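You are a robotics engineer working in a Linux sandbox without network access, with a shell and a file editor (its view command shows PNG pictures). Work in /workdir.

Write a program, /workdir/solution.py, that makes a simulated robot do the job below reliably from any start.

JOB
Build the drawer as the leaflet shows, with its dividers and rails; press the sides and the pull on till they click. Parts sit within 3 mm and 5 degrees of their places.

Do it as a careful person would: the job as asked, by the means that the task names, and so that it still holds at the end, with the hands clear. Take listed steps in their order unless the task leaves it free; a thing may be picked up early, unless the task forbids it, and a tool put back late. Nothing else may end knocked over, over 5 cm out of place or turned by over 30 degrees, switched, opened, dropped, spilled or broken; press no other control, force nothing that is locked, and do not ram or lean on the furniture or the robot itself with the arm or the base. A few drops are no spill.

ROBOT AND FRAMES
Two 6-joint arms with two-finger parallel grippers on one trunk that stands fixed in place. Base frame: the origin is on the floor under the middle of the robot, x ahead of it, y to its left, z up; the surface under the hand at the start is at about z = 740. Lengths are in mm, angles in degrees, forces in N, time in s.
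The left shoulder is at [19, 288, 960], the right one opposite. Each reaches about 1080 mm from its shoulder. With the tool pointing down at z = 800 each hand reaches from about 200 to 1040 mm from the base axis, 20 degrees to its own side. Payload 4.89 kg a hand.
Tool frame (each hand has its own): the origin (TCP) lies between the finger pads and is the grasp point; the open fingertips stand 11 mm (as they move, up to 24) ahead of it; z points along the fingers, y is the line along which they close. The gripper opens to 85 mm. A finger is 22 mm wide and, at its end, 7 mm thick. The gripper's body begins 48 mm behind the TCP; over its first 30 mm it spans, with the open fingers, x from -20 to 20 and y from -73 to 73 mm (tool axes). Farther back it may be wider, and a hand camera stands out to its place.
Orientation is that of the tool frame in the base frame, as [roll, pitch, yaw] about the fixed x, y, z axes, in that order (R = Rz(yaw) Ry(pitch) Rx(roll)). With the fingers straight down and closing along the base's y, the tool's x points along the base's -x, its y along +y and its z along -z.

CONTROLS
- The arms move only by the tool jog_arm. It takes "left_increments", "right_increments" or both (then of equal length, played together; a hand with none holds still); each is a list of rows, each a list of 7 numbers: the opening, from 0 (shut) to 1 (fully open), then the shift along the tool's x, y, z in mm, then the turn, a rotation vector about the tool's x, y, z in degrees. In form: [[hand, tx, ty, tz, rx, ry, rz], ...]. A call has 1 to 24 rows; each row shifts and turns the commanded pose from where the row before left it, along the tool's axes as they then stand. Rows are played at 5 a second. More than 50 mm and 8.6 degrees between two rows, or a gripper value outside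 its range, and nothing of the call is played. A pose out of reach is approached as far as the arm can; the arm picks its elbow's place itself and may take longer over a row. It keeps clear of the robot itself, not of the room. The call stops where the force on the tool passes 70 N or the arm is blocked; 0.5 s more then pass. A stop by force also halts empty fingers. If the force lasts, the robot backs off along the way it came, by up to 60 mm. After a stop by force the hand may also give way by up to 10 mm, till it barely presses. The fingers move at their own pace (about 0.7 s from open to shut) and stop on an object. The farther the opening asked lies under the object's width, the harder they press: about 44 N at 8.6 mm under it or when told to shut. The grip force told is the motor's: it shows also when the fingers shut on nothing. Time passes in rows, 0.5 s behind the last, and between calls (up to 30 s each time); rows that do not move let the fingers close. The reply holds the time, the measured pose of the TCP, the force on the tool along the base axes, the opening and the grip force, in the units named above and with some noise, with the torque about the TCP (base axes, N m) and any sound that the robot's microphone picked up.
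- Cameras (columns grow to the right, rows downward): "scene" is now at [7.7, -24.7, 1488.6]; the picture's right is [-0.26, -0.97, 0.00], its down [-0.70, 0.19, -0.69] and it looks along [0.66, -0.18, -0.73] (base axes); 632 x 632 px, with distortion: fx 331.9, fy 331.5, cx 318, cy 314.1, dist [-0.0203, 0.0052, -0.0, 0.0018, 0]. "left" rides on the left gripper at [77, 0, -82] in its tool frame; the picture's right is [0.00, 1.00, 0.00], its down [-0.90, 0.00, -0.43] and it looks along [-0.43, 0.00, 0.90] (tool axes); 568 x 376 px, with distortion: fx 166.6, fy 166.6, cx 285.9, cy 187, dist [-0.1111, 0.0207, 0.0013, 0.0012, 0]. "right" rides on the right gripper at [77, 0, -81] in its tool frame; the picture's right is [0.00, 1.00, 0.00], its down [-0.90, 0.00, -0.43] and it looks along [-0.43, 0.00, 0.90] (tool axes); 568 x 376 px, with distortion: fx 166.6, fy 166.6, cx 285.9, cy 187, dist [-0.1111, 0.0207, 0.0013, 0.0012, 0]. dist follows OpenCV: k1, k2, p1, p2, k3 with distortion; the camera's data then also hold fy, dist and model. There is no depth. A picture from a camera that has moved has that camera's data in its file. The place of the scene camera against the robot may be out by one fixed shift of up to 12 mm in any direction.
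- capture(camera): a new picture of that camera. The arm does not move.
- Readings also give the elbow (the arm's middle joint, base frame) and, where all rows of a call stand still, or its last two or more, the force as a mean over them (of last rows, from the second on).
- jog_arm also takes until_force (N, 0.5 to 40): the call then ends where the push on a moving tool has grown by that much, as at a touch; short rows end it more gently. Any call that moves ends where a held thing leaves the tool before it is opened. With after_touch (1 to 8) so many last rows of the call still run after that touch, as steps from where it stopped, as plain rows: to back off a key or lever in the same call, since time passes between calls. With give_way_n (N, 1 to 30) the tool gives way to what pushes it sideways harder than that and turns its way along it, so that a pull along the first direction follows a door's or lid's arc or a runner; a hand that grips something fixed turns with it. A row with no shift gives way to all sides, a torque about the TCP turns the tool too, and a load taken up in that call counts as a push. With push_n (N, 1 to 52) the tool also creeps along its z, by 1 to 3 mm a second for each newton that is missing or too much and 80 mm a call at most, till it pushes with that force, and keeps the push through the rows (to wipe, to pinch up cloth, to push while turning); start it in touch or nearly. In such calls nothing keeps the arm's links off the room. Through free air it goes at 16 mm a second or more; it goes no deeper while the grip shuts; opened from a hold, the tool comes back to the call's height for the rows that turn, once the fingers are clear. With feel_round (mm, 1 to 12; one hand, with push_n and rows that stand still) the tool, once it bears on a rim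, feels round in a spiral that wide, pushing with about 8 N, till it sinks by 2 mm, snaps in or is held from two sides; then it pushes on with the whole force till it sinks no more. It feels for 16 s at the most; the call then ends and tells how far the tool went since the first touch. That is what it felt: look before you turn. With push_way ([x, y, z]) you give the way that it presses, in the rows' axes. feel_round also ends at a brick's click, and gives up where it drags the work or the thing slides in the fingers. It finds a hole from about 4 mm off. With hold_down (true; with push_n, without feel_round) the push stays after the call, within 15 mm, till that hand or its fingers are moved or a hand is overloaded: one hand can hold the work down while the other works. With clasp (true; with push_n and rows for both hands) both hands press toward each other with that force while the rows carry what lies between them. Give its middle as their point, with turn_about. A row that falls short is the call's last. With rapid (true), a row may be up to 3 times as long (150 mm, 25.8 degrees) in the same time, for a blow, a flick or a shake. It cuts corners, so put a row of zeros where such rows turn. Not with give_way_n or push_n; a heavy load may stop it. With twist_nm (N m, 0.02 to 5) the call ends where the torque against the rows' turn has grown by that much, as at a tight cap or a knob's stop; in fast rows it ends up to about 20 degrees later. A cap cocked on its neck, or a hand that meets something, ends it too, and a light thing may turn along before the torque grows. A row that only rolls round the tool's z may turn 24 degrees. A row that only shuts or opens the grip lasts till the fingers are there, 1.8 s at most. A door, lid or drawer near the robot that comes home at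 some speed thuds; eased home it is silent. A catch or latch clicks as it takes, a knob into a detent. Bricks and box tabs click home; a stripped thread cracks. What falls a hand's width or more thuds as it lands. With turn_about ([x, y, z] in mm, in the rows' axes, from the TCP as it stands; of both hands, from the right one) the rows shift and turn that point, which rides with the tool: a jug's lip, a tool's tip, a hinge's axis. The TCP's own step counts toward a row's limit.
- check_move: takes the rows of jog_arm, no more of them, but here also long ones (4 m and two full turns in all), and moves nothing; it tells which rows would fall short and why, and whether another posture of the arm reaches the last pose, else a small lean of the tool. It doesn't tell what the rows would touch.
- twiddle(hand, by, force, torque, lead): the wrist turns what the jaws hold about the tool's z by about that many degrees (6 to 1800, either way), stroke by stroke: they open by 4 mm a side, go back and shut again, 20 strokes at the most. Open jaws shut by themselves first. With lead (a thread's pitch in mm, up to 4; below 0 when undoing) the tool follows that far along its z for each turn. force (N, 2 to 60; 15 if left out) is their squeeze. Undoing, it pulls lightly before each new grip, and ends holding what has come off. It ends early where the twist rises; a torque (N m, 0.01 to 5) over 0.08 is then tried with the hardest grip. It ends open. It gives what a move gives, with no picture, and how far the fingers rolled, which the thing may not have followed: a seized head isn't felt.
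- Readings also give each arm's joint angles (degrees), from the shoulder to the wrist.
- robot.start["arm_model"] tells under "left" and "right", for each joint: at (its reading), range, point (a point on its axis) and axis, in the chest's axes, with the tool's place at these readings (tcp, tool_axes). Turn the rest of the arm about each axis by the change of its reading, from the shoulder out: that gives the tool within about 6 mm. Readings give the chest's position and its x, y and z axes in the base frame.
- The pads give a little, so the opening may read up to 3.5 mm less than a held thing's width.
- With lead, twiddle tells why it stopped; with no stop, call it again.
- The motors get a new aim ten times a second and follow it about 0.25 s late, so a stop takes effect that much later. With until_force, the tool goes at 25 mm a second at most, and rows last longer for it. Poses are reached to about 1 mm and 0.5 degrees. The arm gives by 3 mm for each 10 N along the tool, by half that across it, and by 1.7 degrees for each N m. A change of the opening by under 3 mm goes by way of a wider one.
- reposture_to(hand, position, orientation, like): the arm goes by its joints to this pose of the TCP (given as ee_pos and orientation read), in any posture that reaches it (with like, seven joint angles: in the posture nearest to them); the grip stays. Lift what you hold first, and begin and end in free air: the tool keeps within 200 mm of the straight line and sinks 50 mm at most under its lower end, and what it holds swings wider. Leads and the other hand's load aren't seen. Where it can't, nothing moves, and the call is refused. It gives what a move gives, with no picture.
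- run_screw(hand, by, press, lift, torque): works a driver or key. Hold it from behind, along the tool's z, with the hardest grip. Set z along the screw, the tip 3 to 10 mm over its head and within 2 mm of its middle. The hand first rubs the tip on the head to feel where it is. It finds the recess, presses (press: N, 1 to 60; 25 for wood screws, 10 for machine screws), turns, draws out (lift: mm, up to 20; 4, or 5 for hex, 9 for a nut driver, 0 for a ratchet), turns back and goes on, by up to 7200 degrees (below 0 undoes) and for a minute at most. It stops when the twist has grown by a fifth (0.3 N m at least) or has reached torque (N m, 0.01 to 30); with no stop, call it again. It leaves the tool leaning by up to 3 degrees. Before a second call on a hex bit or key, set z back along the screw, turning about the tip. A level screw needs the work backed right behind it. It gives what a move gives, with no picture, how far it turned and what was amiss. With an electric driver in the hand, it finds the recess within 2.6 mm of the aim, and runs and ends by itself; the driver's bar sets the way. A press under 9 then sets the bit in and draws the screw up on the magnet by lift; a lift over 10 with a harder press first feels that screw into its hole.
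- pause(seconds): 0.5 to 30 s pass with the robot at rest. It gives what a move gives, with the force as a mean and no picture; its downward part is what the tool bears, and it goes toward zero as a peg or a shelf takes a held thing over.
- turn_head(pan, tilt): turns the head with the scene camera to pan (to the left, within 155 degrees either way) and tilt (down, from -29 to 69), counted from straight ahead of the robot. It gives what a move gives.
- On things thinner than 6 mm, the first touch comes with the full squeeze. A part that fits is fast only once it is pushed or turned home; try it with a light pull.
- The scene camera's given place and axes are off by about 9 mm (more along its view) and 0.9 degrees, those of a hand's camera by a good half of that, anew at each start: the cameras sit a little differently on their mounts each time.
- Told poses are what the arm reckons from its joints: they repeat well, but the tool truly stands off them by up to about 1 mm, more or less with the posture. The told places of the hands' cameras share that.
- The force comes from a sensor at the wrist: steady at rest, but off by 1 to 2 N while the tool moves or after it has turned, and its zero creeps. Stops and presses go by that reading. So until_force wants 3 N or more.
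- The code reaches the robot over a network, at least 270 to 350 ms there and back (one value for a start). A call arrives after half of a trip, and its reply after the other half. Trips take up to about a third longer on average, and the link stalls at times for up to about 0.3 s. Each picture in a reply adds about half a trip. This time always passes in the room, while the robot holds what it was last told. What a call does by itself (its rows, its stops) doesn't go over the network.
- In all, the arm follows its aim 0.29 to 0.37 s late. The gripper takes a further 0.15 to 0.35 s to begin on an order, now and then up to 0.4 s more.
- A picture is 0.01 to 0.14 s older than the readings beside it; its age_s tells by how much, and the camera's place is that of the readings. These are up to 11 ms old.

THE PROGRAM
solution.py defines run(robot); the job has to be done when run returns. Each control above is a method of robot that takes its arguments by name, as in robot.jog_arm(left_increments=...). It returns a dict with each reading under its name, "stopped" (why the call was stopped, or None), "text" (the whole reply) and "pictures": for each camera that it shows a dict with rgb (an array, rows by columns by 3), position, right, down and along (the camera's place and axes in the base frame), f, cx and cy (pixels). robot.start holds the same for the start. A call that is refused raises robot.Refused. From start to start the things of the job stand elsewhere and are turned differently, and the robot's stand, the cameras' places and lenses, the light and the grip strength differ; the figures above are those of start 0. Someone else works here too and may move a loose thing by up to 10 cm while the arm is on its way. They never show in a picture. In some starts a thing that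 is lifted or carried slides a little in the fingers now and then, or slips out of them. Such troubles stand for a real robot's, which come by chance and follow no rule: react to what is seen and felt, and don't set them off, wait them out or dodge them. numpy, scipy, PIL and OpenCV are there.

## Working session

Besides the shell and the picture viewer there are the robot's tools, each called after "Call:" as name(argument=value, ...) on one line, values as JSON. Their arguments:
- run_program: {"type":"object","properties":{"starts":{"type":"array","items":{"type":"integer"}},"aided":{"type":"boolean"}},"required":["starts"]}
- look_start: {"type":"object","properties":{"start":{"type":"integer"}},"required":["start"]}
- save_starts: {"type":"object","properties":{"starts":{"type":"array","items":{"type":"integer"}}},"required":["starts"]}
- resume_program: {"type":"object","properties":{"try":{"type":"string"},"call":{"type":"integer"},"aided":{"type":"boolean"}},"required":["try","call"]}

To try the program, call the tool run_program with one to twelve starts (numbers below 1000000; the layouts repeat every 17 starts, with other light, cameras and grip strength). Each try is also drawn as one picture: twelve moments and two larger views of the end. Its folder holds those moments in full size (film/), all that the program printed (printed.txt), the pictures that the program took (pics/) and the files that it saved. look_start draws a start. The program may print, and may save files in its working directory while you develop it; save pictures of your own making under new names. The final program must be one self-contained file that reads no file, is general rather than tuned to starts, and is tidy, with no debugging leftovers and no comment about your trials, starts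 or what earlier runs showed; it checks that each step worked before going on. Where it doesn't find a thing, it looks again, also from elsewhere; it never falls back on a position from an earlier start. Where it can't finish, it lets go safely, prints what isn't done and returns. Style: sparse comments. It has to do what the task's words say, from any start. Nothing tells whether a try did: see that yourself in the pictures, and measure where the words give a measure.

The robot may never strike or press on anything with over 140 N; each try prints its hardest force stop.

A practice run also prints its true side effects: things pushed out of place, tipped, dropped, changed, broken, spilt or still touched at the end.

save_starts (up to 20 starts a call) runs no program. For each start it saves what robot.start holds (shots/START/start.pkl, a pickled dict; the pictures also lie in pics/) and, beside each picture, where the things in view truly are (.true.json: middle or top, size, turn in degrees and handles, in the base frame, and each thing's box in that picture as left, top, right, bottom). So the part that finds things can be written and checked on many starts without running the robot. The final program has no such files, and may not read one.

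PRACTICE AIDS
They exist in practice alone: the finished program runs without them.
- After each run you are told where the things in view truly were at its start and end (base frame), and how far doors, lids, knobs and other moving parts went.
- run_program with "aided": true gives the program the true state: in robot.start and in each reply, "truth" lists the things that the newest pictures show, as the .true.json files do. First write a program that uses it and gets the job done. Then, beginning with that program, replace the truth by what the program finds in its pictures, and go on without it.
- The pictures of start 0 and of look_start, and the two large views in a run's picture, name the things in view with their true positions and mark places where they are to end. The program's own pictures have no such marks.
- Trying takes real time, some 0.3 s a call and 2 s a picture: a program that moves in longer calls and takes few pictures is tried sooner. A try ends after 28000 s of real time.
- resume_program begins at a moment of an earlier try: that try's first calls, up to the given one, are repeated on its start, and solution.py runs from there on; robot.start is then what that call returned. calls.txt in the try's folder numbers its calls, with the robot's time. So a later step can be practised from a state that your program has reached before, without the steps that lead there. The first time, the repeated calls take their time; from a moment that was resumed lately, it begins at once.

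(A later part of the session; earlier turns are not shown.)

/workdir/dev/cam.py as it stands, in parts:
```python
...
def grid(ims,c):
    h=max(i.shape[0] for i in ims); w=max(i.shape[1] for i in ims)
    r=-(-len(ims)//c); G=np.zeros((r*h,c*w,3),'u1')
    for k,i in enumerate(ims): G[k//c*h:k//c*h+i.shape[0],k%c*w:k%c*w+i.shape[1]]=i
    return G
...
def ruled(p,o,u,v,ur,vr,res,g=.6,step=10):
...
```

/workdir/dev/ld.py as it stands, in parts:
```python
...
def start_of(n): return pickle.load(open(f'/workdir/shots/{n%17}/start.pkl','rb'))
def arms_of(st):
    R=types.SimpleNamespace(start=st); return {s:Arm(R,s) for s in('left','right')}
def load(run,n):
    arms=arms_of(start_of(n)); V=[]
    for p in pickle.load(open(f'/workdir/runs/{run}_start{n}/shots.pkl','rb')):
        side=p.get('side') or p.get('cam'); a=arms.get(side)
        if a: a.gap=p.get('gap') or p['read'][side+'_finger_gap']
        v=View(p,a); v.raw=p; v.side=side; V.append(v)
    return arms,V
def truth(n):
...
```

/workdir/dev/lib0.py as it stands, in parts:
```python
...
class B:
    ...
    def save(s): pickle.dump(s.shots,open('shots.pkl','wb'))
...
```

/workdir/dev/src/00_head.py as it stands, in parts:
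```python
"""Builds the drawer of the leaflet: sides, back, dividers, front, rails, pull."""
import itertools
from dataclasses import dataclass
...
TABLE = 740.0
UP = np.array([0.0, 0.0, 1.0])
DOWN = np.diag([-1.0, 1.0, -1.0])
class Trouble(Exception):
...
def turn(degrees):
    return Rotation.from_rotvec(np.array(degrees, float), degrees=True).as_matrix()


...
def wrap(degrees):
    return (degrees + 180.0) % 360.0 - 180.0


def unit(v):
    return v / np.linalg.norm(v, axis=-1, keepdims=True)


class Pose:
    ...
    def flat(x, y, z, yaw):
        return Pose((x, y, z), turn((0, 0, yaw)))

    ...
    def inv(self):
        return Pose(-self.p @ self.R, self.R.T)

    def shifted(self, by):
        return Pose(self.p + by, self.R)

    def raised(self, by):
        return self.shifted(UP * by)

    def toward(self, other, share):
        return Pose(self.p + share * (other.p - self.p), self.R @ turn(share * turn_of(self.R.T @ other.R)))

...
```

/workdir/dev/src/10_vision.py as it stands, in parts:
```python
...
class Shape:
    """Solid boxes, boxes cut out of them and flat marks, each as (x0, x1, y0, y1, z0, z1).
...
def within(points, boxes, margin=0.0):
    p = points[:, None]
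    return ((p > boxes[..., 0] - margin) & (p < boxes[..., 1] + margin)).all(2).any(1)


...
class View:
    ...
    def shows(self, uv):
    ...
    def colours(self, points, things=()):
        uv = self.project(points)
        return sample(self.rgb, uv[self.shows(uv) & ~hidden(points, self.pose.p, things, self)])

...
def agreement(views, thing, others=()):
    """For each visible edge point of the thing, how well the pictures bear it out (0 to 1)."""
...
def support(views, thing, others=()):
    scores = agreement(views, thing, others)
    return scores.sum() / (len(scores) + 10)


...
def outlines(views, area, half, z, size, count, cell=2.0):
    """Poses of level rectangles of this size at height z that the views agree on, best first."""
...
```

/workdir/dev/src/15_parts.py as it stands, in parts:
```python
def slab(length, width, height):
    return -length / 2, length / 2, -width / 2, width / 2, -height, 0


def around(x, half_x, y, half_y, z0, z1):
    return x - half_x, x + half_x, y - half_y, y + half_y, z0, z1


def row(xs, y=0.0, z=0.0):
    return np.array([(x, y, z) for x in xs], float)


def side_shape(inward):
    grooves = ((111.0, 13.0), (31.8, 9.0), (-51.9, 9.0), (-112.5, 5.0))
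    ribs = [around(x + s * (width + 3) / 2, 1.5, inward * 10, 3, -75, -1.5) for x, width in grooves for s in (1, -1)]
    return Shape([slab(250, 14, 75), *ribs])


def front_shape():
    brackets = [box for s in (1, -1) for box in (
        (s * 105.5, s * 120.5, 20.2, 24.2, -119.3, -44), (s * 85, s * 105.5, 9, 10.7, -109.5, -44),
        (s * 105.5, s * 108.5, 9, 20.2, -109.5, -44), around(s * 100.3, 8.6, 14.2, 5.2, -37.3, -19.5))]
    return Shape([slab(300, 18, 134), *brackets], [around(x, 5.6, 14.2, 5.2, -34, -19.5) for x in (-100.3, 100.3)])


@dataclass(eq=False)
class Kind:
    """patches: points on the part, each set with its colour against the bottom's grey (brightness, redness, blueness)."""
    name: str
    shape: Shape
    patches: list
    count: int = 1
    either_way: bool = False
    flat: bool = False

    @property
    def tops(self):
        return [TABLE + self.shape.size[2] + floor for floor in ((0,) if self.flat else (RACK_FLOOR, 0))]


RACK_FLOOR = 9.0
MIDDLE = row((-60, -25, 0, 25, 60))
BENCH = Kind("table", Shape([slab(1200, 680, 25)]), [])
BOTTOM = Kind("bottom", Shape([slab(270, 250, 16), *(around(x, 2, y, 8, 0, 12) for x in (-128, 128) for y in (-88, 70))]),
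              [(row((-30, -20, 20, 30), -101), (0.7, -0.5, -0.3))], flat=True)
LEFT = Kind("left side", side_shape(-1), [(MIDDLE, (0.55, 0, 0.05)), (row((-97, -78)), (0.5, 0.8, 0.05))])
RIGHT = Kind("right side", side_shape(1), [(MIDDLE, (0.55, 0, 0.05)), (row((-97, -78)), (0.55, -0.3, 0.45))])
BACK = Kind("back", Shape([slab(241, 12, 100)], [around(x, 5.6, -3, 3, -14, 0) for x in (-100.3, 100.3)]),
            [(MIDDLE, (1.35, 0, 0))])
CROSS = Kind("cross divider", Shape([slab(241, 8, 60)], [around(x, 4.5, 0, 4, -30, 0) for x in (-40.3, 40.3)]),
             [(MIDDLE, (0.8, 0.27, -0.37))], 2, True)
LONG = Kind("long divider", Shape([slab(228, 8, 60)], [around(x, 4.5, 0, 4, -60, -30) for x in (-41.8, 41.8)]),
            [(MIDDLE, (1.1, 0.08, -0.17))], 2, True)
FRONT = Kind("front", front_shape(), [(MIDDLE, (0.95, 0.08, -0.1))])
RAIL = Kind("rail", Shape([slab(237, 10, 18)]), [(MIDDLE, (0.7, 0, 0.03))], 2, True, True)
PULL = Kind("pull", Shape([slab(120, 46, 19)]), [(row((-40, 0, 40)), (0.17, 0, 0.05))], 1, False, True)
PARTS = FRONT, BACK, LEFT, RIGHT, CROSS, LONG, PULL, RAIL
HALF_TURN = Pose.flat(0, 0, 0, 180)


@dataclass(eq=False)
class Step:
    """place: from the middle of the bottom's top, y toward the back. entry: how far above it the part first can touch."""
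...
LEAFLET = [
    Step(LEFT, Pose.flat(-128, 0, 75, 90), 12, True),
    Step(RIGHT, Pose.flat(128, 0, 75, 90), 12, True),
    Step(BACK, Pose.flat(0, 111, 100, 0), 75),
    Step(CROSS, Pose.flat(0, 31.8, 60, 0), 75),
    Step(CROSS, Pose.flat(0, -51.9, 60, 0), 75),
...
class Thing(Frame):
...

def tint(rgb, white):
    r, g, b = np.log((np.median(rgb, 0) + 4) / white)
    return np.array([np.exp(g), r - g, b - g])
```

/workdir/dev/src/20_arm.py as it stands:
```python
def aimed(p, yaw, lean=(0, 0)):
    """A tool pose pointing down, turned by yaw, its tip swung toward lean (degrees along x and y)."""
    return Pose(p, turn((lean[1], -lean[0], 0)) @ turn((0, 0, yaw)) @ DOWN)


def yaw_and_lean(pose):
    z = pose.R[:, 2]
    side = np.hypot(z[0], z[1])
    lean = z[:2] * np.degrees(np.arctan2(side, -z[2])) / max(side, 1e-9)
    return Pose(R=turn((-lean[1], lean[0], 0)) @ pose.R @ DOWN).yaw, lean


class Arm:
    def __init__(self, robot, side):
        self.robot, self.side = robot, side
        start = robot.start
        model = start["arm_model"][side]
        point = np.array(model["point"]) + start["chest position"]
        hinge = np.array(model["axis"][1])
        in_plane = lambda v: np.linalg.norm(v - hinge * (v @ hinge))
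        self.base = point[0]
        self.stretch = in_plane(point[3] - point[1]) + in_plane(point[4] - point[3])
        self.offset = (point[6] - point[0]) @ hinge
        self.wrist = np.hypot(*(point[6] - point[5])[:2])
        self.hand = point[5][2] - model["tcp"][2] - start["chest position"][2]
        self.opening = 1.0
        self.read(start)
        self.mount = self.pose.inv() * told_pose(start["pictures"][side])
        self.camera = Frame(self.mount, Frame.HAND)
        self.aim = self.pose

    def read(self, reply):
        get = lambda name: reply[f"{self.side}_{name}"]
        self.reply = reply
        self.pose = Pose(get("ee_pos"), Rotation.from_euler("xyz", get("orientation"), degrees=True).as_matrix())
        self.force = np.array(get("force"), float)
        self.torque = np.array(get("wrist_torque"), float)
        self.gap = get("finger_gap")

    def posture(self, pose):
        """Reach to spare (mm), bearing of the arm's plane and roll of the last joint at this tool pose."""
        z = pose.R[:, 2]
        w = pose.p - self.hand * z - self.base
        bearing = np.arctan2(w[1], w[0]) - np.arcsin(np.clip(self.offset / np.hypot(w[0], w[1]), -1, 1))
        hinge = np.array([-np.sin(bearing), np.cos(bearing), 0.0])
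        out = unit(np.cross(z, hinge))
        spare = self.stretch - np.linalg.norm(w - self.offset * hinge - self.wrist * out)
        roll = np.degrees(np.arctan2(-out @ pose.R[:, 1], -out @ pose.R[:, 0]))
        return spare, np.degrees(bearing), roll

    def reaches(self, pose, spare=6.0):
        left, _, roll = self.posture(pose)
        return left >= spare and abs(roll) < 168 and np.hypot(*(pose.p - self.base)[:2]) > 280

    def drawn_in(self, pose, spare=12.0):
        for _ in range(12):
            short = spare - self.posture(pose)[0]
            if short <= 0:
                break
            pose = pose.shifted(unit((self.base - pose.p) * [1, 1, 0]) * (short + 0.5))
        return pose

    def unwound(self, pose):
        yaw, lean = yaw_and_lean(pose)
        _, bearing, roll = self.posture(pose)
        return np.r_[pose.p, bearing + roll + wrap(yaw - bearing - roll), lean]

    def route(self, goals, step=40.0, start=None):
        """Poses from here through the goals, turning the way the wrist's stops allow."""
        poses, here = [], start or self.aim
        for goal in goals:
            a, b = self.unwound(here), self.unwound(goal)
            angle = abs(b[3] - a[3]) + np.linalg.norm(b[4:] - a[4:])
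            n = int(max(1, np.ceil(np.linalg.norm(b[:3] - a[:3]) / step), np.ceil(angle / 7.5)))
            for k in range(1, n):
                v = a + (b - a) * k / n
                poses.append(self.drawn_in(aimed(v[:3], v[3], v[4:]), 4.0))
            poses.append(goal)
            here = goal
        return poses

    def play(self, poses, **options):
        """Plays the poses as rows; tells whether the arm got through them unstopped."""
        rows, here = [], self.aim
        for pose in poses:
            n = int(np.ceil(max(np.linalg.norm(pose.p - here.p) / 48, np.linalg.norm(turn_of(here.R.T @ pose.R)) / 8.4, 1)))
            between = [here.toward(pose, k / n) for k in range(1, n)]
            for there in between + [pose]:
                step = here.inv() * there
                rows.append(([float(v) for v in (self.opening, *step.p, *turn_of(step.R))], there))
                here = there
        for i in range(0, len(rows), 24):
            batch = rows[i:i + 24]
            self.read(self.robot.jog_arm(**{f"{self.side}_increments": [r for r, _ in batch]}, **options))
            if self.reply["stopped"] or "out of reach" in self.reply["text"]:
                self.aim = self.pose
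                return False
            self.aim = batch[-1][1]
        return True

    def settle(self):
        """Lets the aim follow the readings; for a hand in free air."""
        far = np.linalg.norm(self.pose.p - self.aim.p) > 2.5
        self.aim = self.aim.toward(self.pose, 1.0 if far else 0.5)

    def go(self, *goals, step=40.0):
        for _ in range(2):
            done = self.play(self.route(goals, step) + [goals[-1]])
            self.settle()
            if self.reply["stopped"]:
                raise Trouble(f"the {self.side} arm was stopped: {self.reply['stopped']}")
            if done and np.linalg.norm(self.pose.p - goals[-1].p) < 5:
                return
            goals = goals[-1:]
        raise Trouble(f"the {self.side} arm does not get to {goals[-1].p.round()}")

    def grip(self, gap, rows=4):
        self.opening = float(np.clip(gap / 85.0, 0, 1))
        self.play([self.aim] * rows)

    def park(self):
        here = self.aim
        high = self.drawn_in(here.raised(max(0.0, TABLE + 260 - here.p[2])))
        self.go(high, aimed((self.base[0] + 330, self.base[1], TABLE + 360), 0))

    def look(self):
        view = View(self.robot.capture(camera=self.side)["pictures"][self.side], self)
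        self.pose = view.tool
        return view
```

```bash
cd /workdir && python3 - <<'EOF'
p='dev/src/15_parts.py'; s=open(p).read()
a=s.index("@dataclass(eq=False)\nclass Kind"); b=s.index("PARTS = ")
s=s[:a]+'''@dataclass(eq=False)
class Kind:
    """patches: points, each set with its colour against the bottom's grey (brightness, redness, blueness).
    mark: how far from the middle the first edge across the top lies. slack: how far off centre it may be held."""
    name: str
    shape: Shape
    patches: list
    mark: float = 0.0
    slack: float = 0.0
    either_way: bool = False
    flat: bool = False

    @property
    def tops(self):
        return [TABLE + self.shape.size[2] + floor for floor in ((0,) if self.flat else (RACK_FLOOR, 0))]


RACK_FLOOR = 9.0
MIDDLE = row((-60, -25, 0, 25, 60))
STEEL, BLUE = (0.58, 0, 0.04), (0.62, -0.22, 0.15)
BENCH = Kind("table", Shape([slab(1200, 680, 25)]), [])
BOTTOM = Kind("bottom", Shape([slab(270, 250, 16), *(around(x, 2, y, 8, 0, 12) for x in (-128, 128) for y in (-88, 70))]),
              [(row((-30, -20, 20, 30), -104), (0.86, -0.5, -0.3)), (MIDDLE, (1, 0, 0))], flat=True)
LEFT = Kind("left side", side_shape(-1), [(MIDDLE, STEEL), (row((-97, -78)), (0.38, 1.0, 0.05))], 60, 20)
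RIGHT = Kind("right side", side_shape(1), [(MIDDLE, STEEL), (row((-97, -78)), (0.62, -0.31, 0.41))], 60, 20)
BACK = Kind("back", Shape([slab(241, 12, 100)], [around(x, 5.6, -3, 3, -14, 0) for x in (-100.3, 100.3)]),
            [(MIDDLE, (1.27, 0, 0))], 120.5, 40)
CROSS = Kind("cross divider", Shape([slab(241, 8, 60)], [around(x, 4.5, 0, 4, -30, 0) for x in (-40.3, 40.3)]),
             [(MIDDLE, (0.81, 0.24, -0.37))], 120.5, 70, either_way=True)
LONG = Kind("long divider", Shape([slab(228, 8, 60)], [around(x, 4.5, 0, 4, -60, -30) for x in (-41.8, 41.8)]),
            [(MIDDLE, (1.05, 0.08, -0.17))], 114, 70, either_way=True)
FRONT = Kind("front", front_shape(), [(MIDDLE, (0.97, 0.07, -0.09))], 108, 20)
RAIL = Kind("rail", Shape([slab(237, 10, 18)]),
            [(MIDDLE, (0.73, 0, 0)), (MIDDLE + (0, 16, -18), BLUE), (MIDDLE + (0, -16, -18), BLUE)], 118.5, 50,
            either_way=True, flat=True)
PULL = Kind("pull", Shape([slab(120, 46, 19)]), [(row((-40, 0, 40)), (0.2, 0.05, 0))], 60, 0, flat=True)
'''+s[b:]
s=s[:s.index("def tint(")]+'''def likeness(views, thing, others, grey):
    """How well the thing's colours suit its kind, from 0 to 1; 0.5 for what no view shows."""
    scores = []
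    for points, (bright, red, blue) in thing.kind.patches:
        seen = np.concatenate([view.colours(thing.seen(view)(points), others) for view in views])
        if not len(seen):
            scores.append(0.5)
            continue
        r, g, b = np.log((np.median(seen, 0) + 4) / grey)
        spread = 0.13 + 0.25 * np.hypot(red, blue)
        scores.append(np.exp(-0.5 * (((g - np.log(bright)) / 0.6) ** 2 + ((r - g - red) ** 2 + (b - g - blue) ** 2) / spread ** 2)))
    return min(scores)


def overlap(thing, others, margin=1.0):
    """Tells whether the thing's footprint runs into another's."""
    for a, b in [pair for other in others for pair in ((thing, other), (other, thing))]:
        points = (b.pose.inv() * a.pose)(a.shape.points)
        if (np.abs(points[:, :2]) < b.shape.size[:2] / 2 - margin).all(1).any():
            return True
    return False


def find(kind, count, views, area, half, known, grey):
    """The things of this kind that the views show in the area, apart from the known ones."""
    found = []
    for z in kind.tops:
        for pose in outlines(views, area, half, z, kind.shape.size, 6 + 2 * count):
            ways = [Thing(kind, pose * Pose.flat(0, 0, 0, yaw)) for yaw in ((0,) if kind.either_way else (0, 180))]
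            ways = [thing for thing in ways if not overlap(thing, known) and likeness(views, thing, known, grey) > 0.15]
            for thing in ways:
                fit(views, [thing], {thing: (5, 5, 0, 0, 0, 2)}, known, reaches=(2.0, 1.2))
            if ways:
                thing = max(ways, key=lambda thing: (agreement(views, thing, known) - 0.3).sum())
                found.append((support(views, thing, known) * likeness(views, thing, known, grey) ** 0.3, thing))
    things = []
    for score, thing in sorted(found, key=lambda pair: -pair[0]):
        if score > 0.33 and len(things) < count and not overlap(thing, things):
            things.append(thing)
    return things
'''
open(p,'w').write(s)

p='dev/src/20_arm.py'; s=open(p).read()
a=s.index("    def posture("); b=s.index("    def play(")
s=s[:a]+'''    def posture(self, pose):
        """Reach to spare (mm), bearing of the arm's plane, roll of the last joint and the forearm's end."""
        z = pose.R[:, 2]
        w = pose.p - self.hand * z - self.base
        bearing = np.arctan2(w[1], w[0]) - np.arcsin(np.clip(self.offset / np.hypot(w[0], w[1]), -1, 1))
        hinge = np.array([-np.sin(bearing), np.cos(bearing), 0.0])
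        out = unit(np.cross(z, hinge))
        forearm = w - self.offset * hinge - self.wrist * out
        roll = np.degrees(np.arctan2(-out @ pose.R[:, 1], -out @ pose.R[:, 0]))
        return self.stretch - np.linalg.norm(forearm), np.degrees(bearing), roll, self.base + forearm

    def room(self, pose):
        """How far the arm stays from the wall at the table's right end."""
        if self.bench is None:
            return np.inf
        points = np.array([self.posture(pose)[3], pose((0, 0, -self.hand)), pose((0, 0, -70)), pose(self.mount.p)])
        return (self.bench.inv()(points)[:, 1] - (70, 60, 75, 35)).min() + BENCH.shape.size[0] / 2 + 20

    def reaches(self, pose, spare=8.0):
        left, _, roll, _ = self.posture(pose)
        return left >= spare and abs(roll) < 165 and self.room(pose) > 0 and np.hypot(*(pose.p - self.base)[:2]) > 280

    def drawn_in(self, pose, spare=20.0):
        """The pose shifted as little as it takes to be within reach and off the wall."""
        for _ in range(12):
            short, tight = spare - self.posture(pose)[0], 25 - self.room(pose)
            if short > 0:
                pose = pose.shifted(unit((self.base - pose.p) * [1, 1, 0]) * (short + 0.5))
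            elif tight > 0:
                pose = pose.shifted(self.bench.R[:, 1] * (tight + 0.5))
        return pose

    def leaned(self, pose, spare=8.0):
        """The pose leaned as little as it takes to be within reach."""
        axis = np.cross(unit((pose.p - self.base) * [1, 1, 0]), UP)
        for _ in range(50):
            if self.posture(pose)[0] >= spare:
                break
            pose = Pose(pose.p, turn(axis) @ pose.R)
        return pose

    def unwound(self, pose):
        yaw, lean = yaw_and_lean(pose)
        _, bearing, roll, _ = self.posture(pose)
        return np.r_[pose.p, bearing + roll + wrap(yaw - bearing - roll), lean]

    def route(self, goals, step):
        """Poses from here through the goals, turning the way the wrist's stops allow."""
        poses, here = [], self.aim
        for goal in goals:
            a, b = self.unwound(here), self.unwound(goal)
            angle = abs(b[3] - a[3]) + np.linalg.norm(b[4:] - a[4:])
            n = int(max(1, np.ceil(np.linalg.norm(b[:3] - a[:3]) / step), np.ceil(angle / 7.5)))
            for k in range(1, n):
                v = a + (b - a) * k / n
                poses.append(self.leaned(aimed(v[:3], v[3], v[4:]), 4.0))
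            poses.append(goal)
            here = goal
        return poses

'''+s[b:]
a=s.index("    def settle(")
s=s[:a]+'''    def go(self, *goals, step=40.0):
        for _ in range(2):
            done = self.play(self.route(goals, step) + [goals[-1]])
            self.aim = self.pose
            if self.reply["stopped"]:
                raise Trouble(f"the {self.side} arm was stopped: {self.reply['stopped']}")
            if done and np.linalg.norm(self.pose.p - goals[-1].p) < 5:
                return
            goals = goals[-1:]
        raise Trouble(f"the {self.side} arm does not get to {goals[-1].p.round()}")

    def travel(self, goal, height):
        """Up to the height if need be, across, and down to the goal."""
        ends = [self.leaned(pose.raised(height - pose.p[2])) if pose.p[2] < height - 2 else None for pose in (self.aim, goal)]
        self.go(*[pose for pose in ends if pose], goal)

    def feel(self, goal, force, step=4.0):
        """Moves straight to the goal unless the hand meets this force; tells whether it got there."""
        here = self.aim
        n = int(np.ceil(np.linalg.norm(goal.p - here.p) / step)) or 1
        return self.play([here.toward(goal, k / n) for k in range(1, n + 1)], until_force=force)

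    def grip(self, gap, rows=5):
        self.opening = float(np.clip(gap / 85.0, 0, 1))
        self.play([self.aim] * rows)

    def park(self):
        self.travel(aimed((self.base[0] + 310, self.base[1], TABLE + 330), 0), TABLE + 260)

    def look(self):
        view = View(self.robot.capture(camera=self.side)["pictures"][self.side], self)
        self.aim = self.pose = view.tool
        return view

    def look_from(self, eye, yaw, lean=(0, 0)):
        pose = aimed((0, 0, 0), yaw, lean)
        self.travel(self.drawn_in(pose.shifted(eye - pose(self.mount.p))), TABLE + 190)
        return self.look()
'''
s=s.replace("        self.opening = 1.0\n","        self.opening, self.bench, self.calibrated = 1.0, None, False\n")
open(p,'w').write(s)
EOF
cat > dev/src/30_plan.py <<'EOF'


def gripper_points(gap):
    """Points filling the hand, its fingers and its camera, in the tool's frame."""
    boxes = [around(83, 17, 0, 17, -114, -80), around(0, 42, 0, 42, -110, -80), around(0, 20, 0, 73, -100, -58),
             around(0, 20, 0, 40, -58, -48)]
    for s in (1, -1):
        for half_x, thick, z0, z1 in ((11, 8, 14, 24), (11, 13, -15, 14), (20, 28, -25, -15), (20, 37, -38, -25), (20, 48, -58, -38)):
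            boxes.append((-half_x, half_x, s * gap / 2, s * min(gap / 2 + thick, 75), z0, z1))
    grids = [np.meshgrid(*[np.linspace(a, b, int(abs(b - a) / 8) + 2) for a, b in np.reshape(box, (3, 2))]) for box in boxes]
    return np.concatenate([np.stack(grid, -1).reshape(-1, 3) for grid in grids])


def touches(points, things, margin):
    return any(within(thing.pose.inv()(points), thing.shape.boxes, margin).any() for thing in things)


def squared(pose):
    """A part's pose in the tool's frame as the shut pads leave it: centred between them and flat against them."""
    x, y = unit(pose.R[:, 0] * [1, 0, 1]), np.array([0.0, np.sign(pose.R[1, 1]), 0.0])
    return Pose(pose.p * [1, 0, 1], np.stack([x, y, np.cross(x, y)], 1))


@dataclass(eq=False)
class Hold:
    """grip: the tool in the part's frame. place: where the part goes, in the drawer."""
    arm: Arm
    thing: Thing
    grip: Pose
    place: Pose
    gap: float


def grips(kind, mount):
    """Ways to take a part of this kind as (cost, the tool in the part's frame), the handiest first."""
    fingers = gripper_points(kind.shape.size[1] + 20)
    shut = gripper_points(kind.shape.size[1] + 1)
    offsets = np.arange(-kind.slack, kind.slack + 1, 10)
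    result = []
    for way, offset, pitch, roll in itertools.product((0, 180), offsets, (0, 8, -8, 16, -16, 24, -24, 32, -32),
                                                      (0, 8, -8, 16, -16) if kind.flat else (0,)):
        grip = Pose((offset, 0, -20), turn((roll, 0, 0)) @ turn((0, pitch, 0)) @ turn((0, 0, way)) @ DOWN) * Pose((0, 0, -12))
        if kind.flat:
            grip = grip.raised(3 - kind.shape.size[2] - grip(fingers)[:, 2].min())
        body = squared(grip.inv()).inv()(shut)
        if within(body, kind.shape.boxes[:1]).any() or within(body, kind.shape.boxes[1:], 3).any():
            continue
        x, _, z = grip.inv()((kind.mark * (1 if way else -1), 0, 0)) - mount.p
        blind = np.degrees(np.arctan2(x, z)) > 20
        result.append((2.0 * abs(offset) / (kind.slack + 1) + 0.12 * abs(pitch) + 0.4 * abs(roll) + 3 * blind, grip))
    return sorted(result, key=lambda pair: pair[0])


def plan(step, things, arms, drawer, others):
    """The handiest hold by which an arm can both take one of the things and set it in its place."""
    kind, best = step.kind, (np.inf, None)
    gap = kind.shape.size[1] + 20
    fingers = gripper_points(gap)
    places = [step.place, step.place * HALF_TURN] if kind.either_way else [step.place]
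    for cost, grip in grips(kind, arms[0].mount):
        if cost >= best[0]:
            break
        held = squared(grip.inv()).inv()
        for arm, thing, place in itertools.product(arms, things, places):
            take, put = thing.pose * grip, drawer.pose * place * held
            poses = take, take.raised(50), put, put.raised(step.entry + 30)
            if not all(arm.reaches(pose) for pose in poses):
                continue
            total = cost + sum(20 / arm.posture(pose)[0] + 10 / (arm.room(pose) + 3) for pose in poses[1::2])
            around_it = [other for other in others if other is not thing]
            if total < best[0] and not touches(take(fingers), around_it, 2) and not touches(put(fingers), around_it, 2):
                best = total, Hold(arm, thing, grip, place, gap)
    return best[1]
EOF
cat > dev/t4.py <<'EOF'
exec(open('/workdir/dev/ld.py').read())
BEN={0:(812,-228,0),1:(830,-210,0),2:(820,-210,0),3:(840,-170,0),4:(860,-220,-1),5:(850,-160,1),6:(900,-150,0),7:(895,-205,0),8:(900,-275,0)}
for n in range(17):
    arms=list(arms_of(start_of(n)).values()); T=truth(n); b=T[0]
    if n in BEN:
        for a in arms: a.bench=Pose.flat(*BEN[n][:2],740,BEN[n][2])
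    out=[];t0=time.time()
    for st in LEAFLET:
        L=[t for t in T if t.kind is st.kind and t.parent is None]
        if not L: out.append('??'); continue
        h=plan(st,L,arms,b,T)
        if h is None: out.append('NONE'); t=L[0]; t.parent=b; t.local=st.place; continue
        y,l=yaw_and_lean(h.grip); out.append('%s%d/%d%s'%(h.arm.side[0],(h.grip*Pose((0,0,12))).p[0],round(l[0]),'/r%d'%l[1] if abs(l[1])>1 else ''))
        h.thing.parent=b; h.thing.local=h.place
    print(n,' '.join(out),round(time.time()-t0))
EOF
python3 dev/t4.py
```

```text
0 r0/0 r0/0 NONE r-20/0 r-20/0 r-20/0 r-20/0 r-10/0 r-10/0 r-10/0/r15 r0/8/r-15 7
1 r0/0 r0/0 NONE r-20/0 r-20/0 l-20/0 r-20/0 r-10/0 r10/0 l0/16 NONE 5
2 r0/0 r0/0 NONE r-20/0 l-20/0 r-20/0 l-20/0 r-10/0 r-10/0 l0/-16 r0/0 4
3 l0/0 r0/0 NONE r-20/0 l-20/0 l-20/0 l-20/0 r-10/0 r10/0 l10/0 r0/0 4
4 l0/0 r0/0 NONE r-20/0 r-20/0 l-20/0 r-20/8 r-10/0 r-10/0 l50/-32 r0/-16 4
5 r0/0 NONE NONE l-20/0 r-20/0 l-20/0 l-20/0 r-10/0 r-10/0 l10/0 r0/0 3
6 l0/0 r0/0 NONE r-20/0 l-20/0 l-20/0 l-20/8 r-10/0 r-20/16 NONE NONE 6
7 r0/0 r0/0 r-20/0 r-20/0 r-20/0 r-20/0 r-20/8 r-10/0 r40/0 r0/16 r0/-16 2
8 r0/0 r0/0 r-20/0 r-20/0 r-20/0 r-20/0 r-20/0 r-10/0 r-20/0 r10/0/r8 r0/0 2
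9 r0/0 NONE NONE r-20/0 r-20/0 r-10/0 r-10/0 r-10/0 r10/0 r-20/8 r0/0 2
10 r0/0 NONE r-20/0 r-20/0 r-20/0 r-20/0 l-20/0 r-10/0 r10/0 l-10/0 r0/0/r-8 2
11 l0/0 NONE NONE l-20/0 l-20/0 l-20/0 l-20/0 l-10/32 l10/0 l0/-24 l0/0/r-8 2
12 r0/0 NONE NONE r-20/0 l-20/0 l-20/0 r-20/8 r-10/0 r-10/0 r50/-32 r0/-8 3
13 l0/0 NONE NONE r-20/0 l-20/0 l-20/0 l-20/0 r-10/0 r-10/0 l10/0 r0/0/r-15 2
14 l0/0 r0/0 r20/0 r-20/0 l-20/0 l-20/0 l-20/0 r-10/0 r-10/0 l0/-24 r0/16/r7 2
15 l0/0 r0/0 NONE r-20/0 l-20/0 l-20/0 l0/-16 r-10/0 r-10/0 l20/-32 NONE 3
16 r0/0 r0/0 NONE r-20/0 r-20/0 r-20/0 r-20/0 r-10/0 r-10/0 r-10/0 r0/0 2
```

```bash
cd /workdir && cat > dev/t5.py <<'EOF'
exec(open('/workdir/dev/ld.py').read())
arms,V=load('009',0); a=arms['left']; a.camera.local=a.mount*Pose((2.1,-3.5,-5.2),turn((-.47,.03,-.05)))
ims=[]
for v in V:
    if v.raw['tag'] in('g0.22','g0.35','g0.75'):
        arms['right'].read(v.raw['read']); H=arms['right'].pose
        p=dict(v.raw); P=H.inv()*v.pose; p['position']=P.p; p['right'],p['down'],p['along']=P.R.T
        print(P.p,arms['right'].gap)
        ims.append(ruled(p,(np.sign(P.p[0])*12,0,0),(0,1,0),(0,0,1),(-80,80),(-110,30),.3,g=.45))
save('a',grid(ims,3))
EOF
python3 dev/t5.py
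```

```text
[-168.78   39.71  -37.45] 18.4
[-168.78   39.71  -37.45] 29.1
[-168.78   39.71  -37.45] 64.3
```

View /workdir/view/a.png

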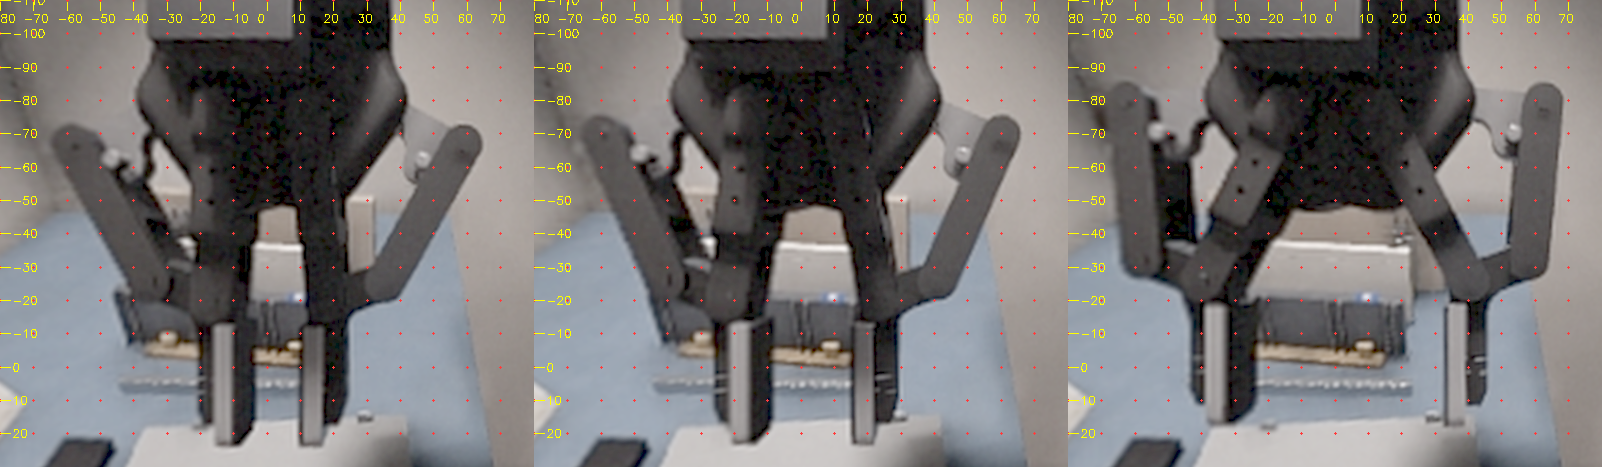

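```bash
cd /workdir && python3 - <<'EOF'
p='dev/src/30_plan.py'; s=open(p).read()
a=s.index("def gripper_points"); b=s.index("def touches")
s=s[:a]+'''@functools.cache
def gripper_points(gap):
    """Points filling the hand, its fingers and its camera, in the tool's frame."""
    boxes = [around(83, 17, 0, 17, -114, -80), around(0, 42, 0, 42, -100, -80), around(0, 20, 0, 24, -80, -48)]
    levels = -88, -66, -22, -15, 12, 24
    widths = 68, max(66, gap / 2 + 31), gap / 2 + 30, gap / 2 + 13, gap / 2 + 13, gap / 2 + 8
    for z, side in itertools.product({*levels, *range(-84, 24, 4)}, (1, -1)):
        half_x = 11 if z > -15 else 19
        boxes.append((-half_x, half_x, side * gap / 2, side * np.interp(z, levels, widths), z, z))
    spots = lambda a, b: np.linspace(a, b, int(np.ceil(abs(b - a) / 8)) + 1)
    grids = [np.meshgrid(*[spots(*ends) for ends in np.reshape(box, (3, 2))]) for box in boxes]
    return np.concatenate([np.stack(grid, -1).reshape(-1, 3) for grid in grids])


'''+s[b:]
a=s.index("def grips(")
s=s[:a]+'''def grips(kind, mount):
    """Ways to take a part of this kind as (cost, the tool in the part's frame, opening), the handiest first."""
    width, height = kind.shape.size[1:]
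    leans = 0, 8, -8, 16, -16, 24, -24, 32, -32
    result = []
    for way, offset, pitch, roll, (depth, play, tight) in itertools.product(
            (0, 180), np.arange(-kind.slack, kind.slack + 1, 10), leans, leans[:5] if kind.flat else (0,),
            ((20, 20, 0.0), (14, 16, 1.0), (9, 13, 2.5))):
        grip = Pose((offset, 0, -depth), turn((roll, 0, 0)) @ turn((0, pitch, 0)) @ turn((0, 0, way)) @ DOWN) * Pose((0, 0, -12))
        if kind.flat:
            grip = grip.raised(3 - height - grip(gripper_points(width + play))[:, 2].min())
        x, _, z = grip.inv()((kind.mark * (1 if way else -1), 0, 0)) - mount.p
        blind = np.degrees(np.arctan2(x, z)) > 20
        cost = 2.0 * abs(offset) / (kind.slack + 1) + 0.12 * abs(pitch) + 0.4 * abs(roll) + 3 * blind + tight
        result.append((cost, grip, width + play))
    return sorted(result, key=lambda way: way[0])


def plan(step, things, arms, drawer, others):
    """The handiest hold by which an arm can both take one of the things and set it in its place."""
    kind, best = step.kind, (np.inf, None)
    places = [step.place, step.place * HALF_TURN] if kind.either_way else [step.place]
    for cost, grip, gap in grips(kind, arms[0].mount):
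        if cost >= best[0]:
            break
        held = squared(grip.inv()).inv()
        shut, fingers = held(gripper_points(kind.shape.size[1] + 1)), gripper_points(gap)
        if within(shut, kind.shape.boxes[:1]).any() or within(shut, kind.shape.boxes[1:], 3).any():
            continue
        for arm, thing, place in itertools.product(arms, things, places):
            take, put = thing.pose * grip, drawer.pose * place * held
            poses = take, take.raised(50), put, put.raised(step.entry + 30)
            if not all(arm.reaches(pose) for pose in poses):
                continue
            total = cost + sum(20 / arm.posture(pose)[0] + 10 / (arm.room(pose) + 3) for pose in poses[1::2])
            around_it = [other for other in others if other is not thing]
            if total < best[0] and not touches(take(fingers), around_it, 3) and not touches(put(fingers), around_it, 3):
                best = total, Hold(arm, thing, grip, place, gap)
    return best[1]
'''
open(p,'w').write(s)
EOF
sed -i 's/^import itertools/import functools\nimport itertools/' dev/src/00_head.py
sed -i "s/'\/r%d'%l\[1\] if abs(l\[1\])>1 else ''/('\/r%d'%l[1] if abs(l[1])>1 else '')+{20:'',16:'*',13:'**'}[round(h.gap-st.kind.shape.size[1])]/" dev/t4.py; python3 dev/t4.py
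```

```text
0 r0/0 r0/0 r-20/0 r-20/0 r-20/0 r-20/0 r-20/0 r-10/0 r-10/0 r0/-8/r7 r0/0/r-8* 2
1 r0/0 r0/0 r-20/0 r-20/0 r-20/0 l-20/0 r-20/0 r-10/0 r10/0 l0/16 r0/-32/r-14 2
2 r0/0 r0/0 NONE r-20/0 l-20/0 r-20/0 l-20/0 r-10/0 r-10/0 l0/-16 r0/0 2
3 l0/0 r0/0 r-20/0 r-20/0 l-20/0 l-20/0 l-20/0 r-10/0 r10/0 l10/0 r0/0 1
4 l0/0 r0/0 r-20/0 r-20/0 r-20/0 l-20/0 r-20/8 r-10/0 r-10/0 l50/-32 r0/-16 2
5 r0/0 r0/0 r-20/0 l-20/0 r-20/0 l-20/0 l-20/0 r-10/0 r-10/0 l10/0 r0/0 1
6 l0/0 r0/0 r-20/0 r-20/0 l-20/0 l-20/0 l-20/8 r-10/0 r-20/16 r0/-8/r15* r0/8 5
7 r0/0 r0/0 r-20/0 r-20/0 r-20/0 r-20/0 r-20/8 r-10/0 l10/0 r50/0 r0/-16 2
8 r0/0 r0/0 r-20/0 r-20/0 r-20/0 r-20/0 r-20/0 r-10/0 r-20/0 r10/0/r8 r0/0 1
9 r0/0 r0/0 r20/0 r-20/0 r-20/0 r-10/0 r-10/0 r-10/0 r10/0 r-20/8 r0/0 1
10 r0/0 r-10/16* r-20/0 r-20/0 r-20/0 r-20/0 l-20/0 r-10/0 r10/0 l-10/0 r0/8 1
11 l0/0 l0/0 l-20/0 l-20/0 l-20/0 l-20/0 l-20/0 l-10/32 l10/0 l0/-24 l0/0 2
12 r0/0 r0/0 r20/0 r-20/0 l-20/0 l-20/0 r-20/8 r-10/0 r-10/0 r50/-32 r0/-8 2
13 l0/0 r0/0 r-20/0 r-20/0 l-20/0 l-20/0 l-20/0 r-10/0 r-10/0 l10/0 r0/0/r-8 1
14 l0/0 r0/0 r20/0 r-20/0 l-20/0 l-20/0 l-20/0 r-10/0 r-10/0 l0/-24 r0/0 2
15 l0/0 r0/0 r20/0 r-20/0 l-20/0 l-20/0 l0/-16 r-10/0 r-10/0 l20/-32 r0/-16/r-7* 2
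16 r0/0 r0/0 r-20/0 r-20/0 r-20/0 r-20/0 r-20/0 r-10/0 r-10/0 r-10/0 r0/0 1
```

```bash
cd /workdir && python3 -c "
exec(open('dev/ld.py').read())
st=start_of(2)
for s in('left','right'): print({k:np.round(v,2).tolist() for k,v in st['arm_model'][s].items() if k in('at','range')})
print(st['text'][:1500])
"
```

```text
{'at': [7.47, 14.67, 0.0, 82.95, 97.69, 90.06, 7.42], 'range': [[-170.0, 170.0], [-95.0, 112.0], [0.0, 0.0], [2.0, 164.0], [-66.0, 273.0], [-170.0, 170.0], [-175.0, 175.0]]}
{'at': [-0.28, 17.17, 0.0, 85.7, 102.96, 90.0, -0.36], 'range': [[-170.0, 170.0], [-95.0, 112.0], [0.0, 0.0], [2.0, 164.0], [-66.0, 273.0], [-170.0, 170.0], [-175.0, 175.0]]}
time_s: 0.0
left_ee_pos: [634.1, 209.6, 1077.2]
left_orientation: [179.9, 0.1, 179.9]
left_force: [0.0, 0.0, 0.0]
left_wrist_torque: [0.0, 0.0, 0.0]
left_finger_gap: 85.2
left_grip_force: 0.0
left_joint angles: [7.5, 14.7, 0.0, 82.9, 97.7, 90.1, 7.4]
left_elbow: [166.0, 398.8, 1371.1]
right_ee_pos: [668.6, -289.3, 1036.9]
right_orientation: [180.0, 0.1, -179.9]
right_force: [0.0, 0.0, 0.0]
right_wrist_torque: [0.0, 0.0, 0.0]
right_finger_gap: 85.2
right_grip_force: 0.1
right_joint angles: [-0.3, 17.2, 0.0, 85.7, 103.0, 90.0, -0.4]
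right_elbow: [184.9, -414.0, 1366.0]
chest position: [-0.1, 0.1, 959.9]
chest axes: [[1.0, -0.0004, 0.0], [0.0004, 1.0, 0.0], [0.0, 0.0, 1.0]]
head pan, tilt: [-15.9, 46.5]
```

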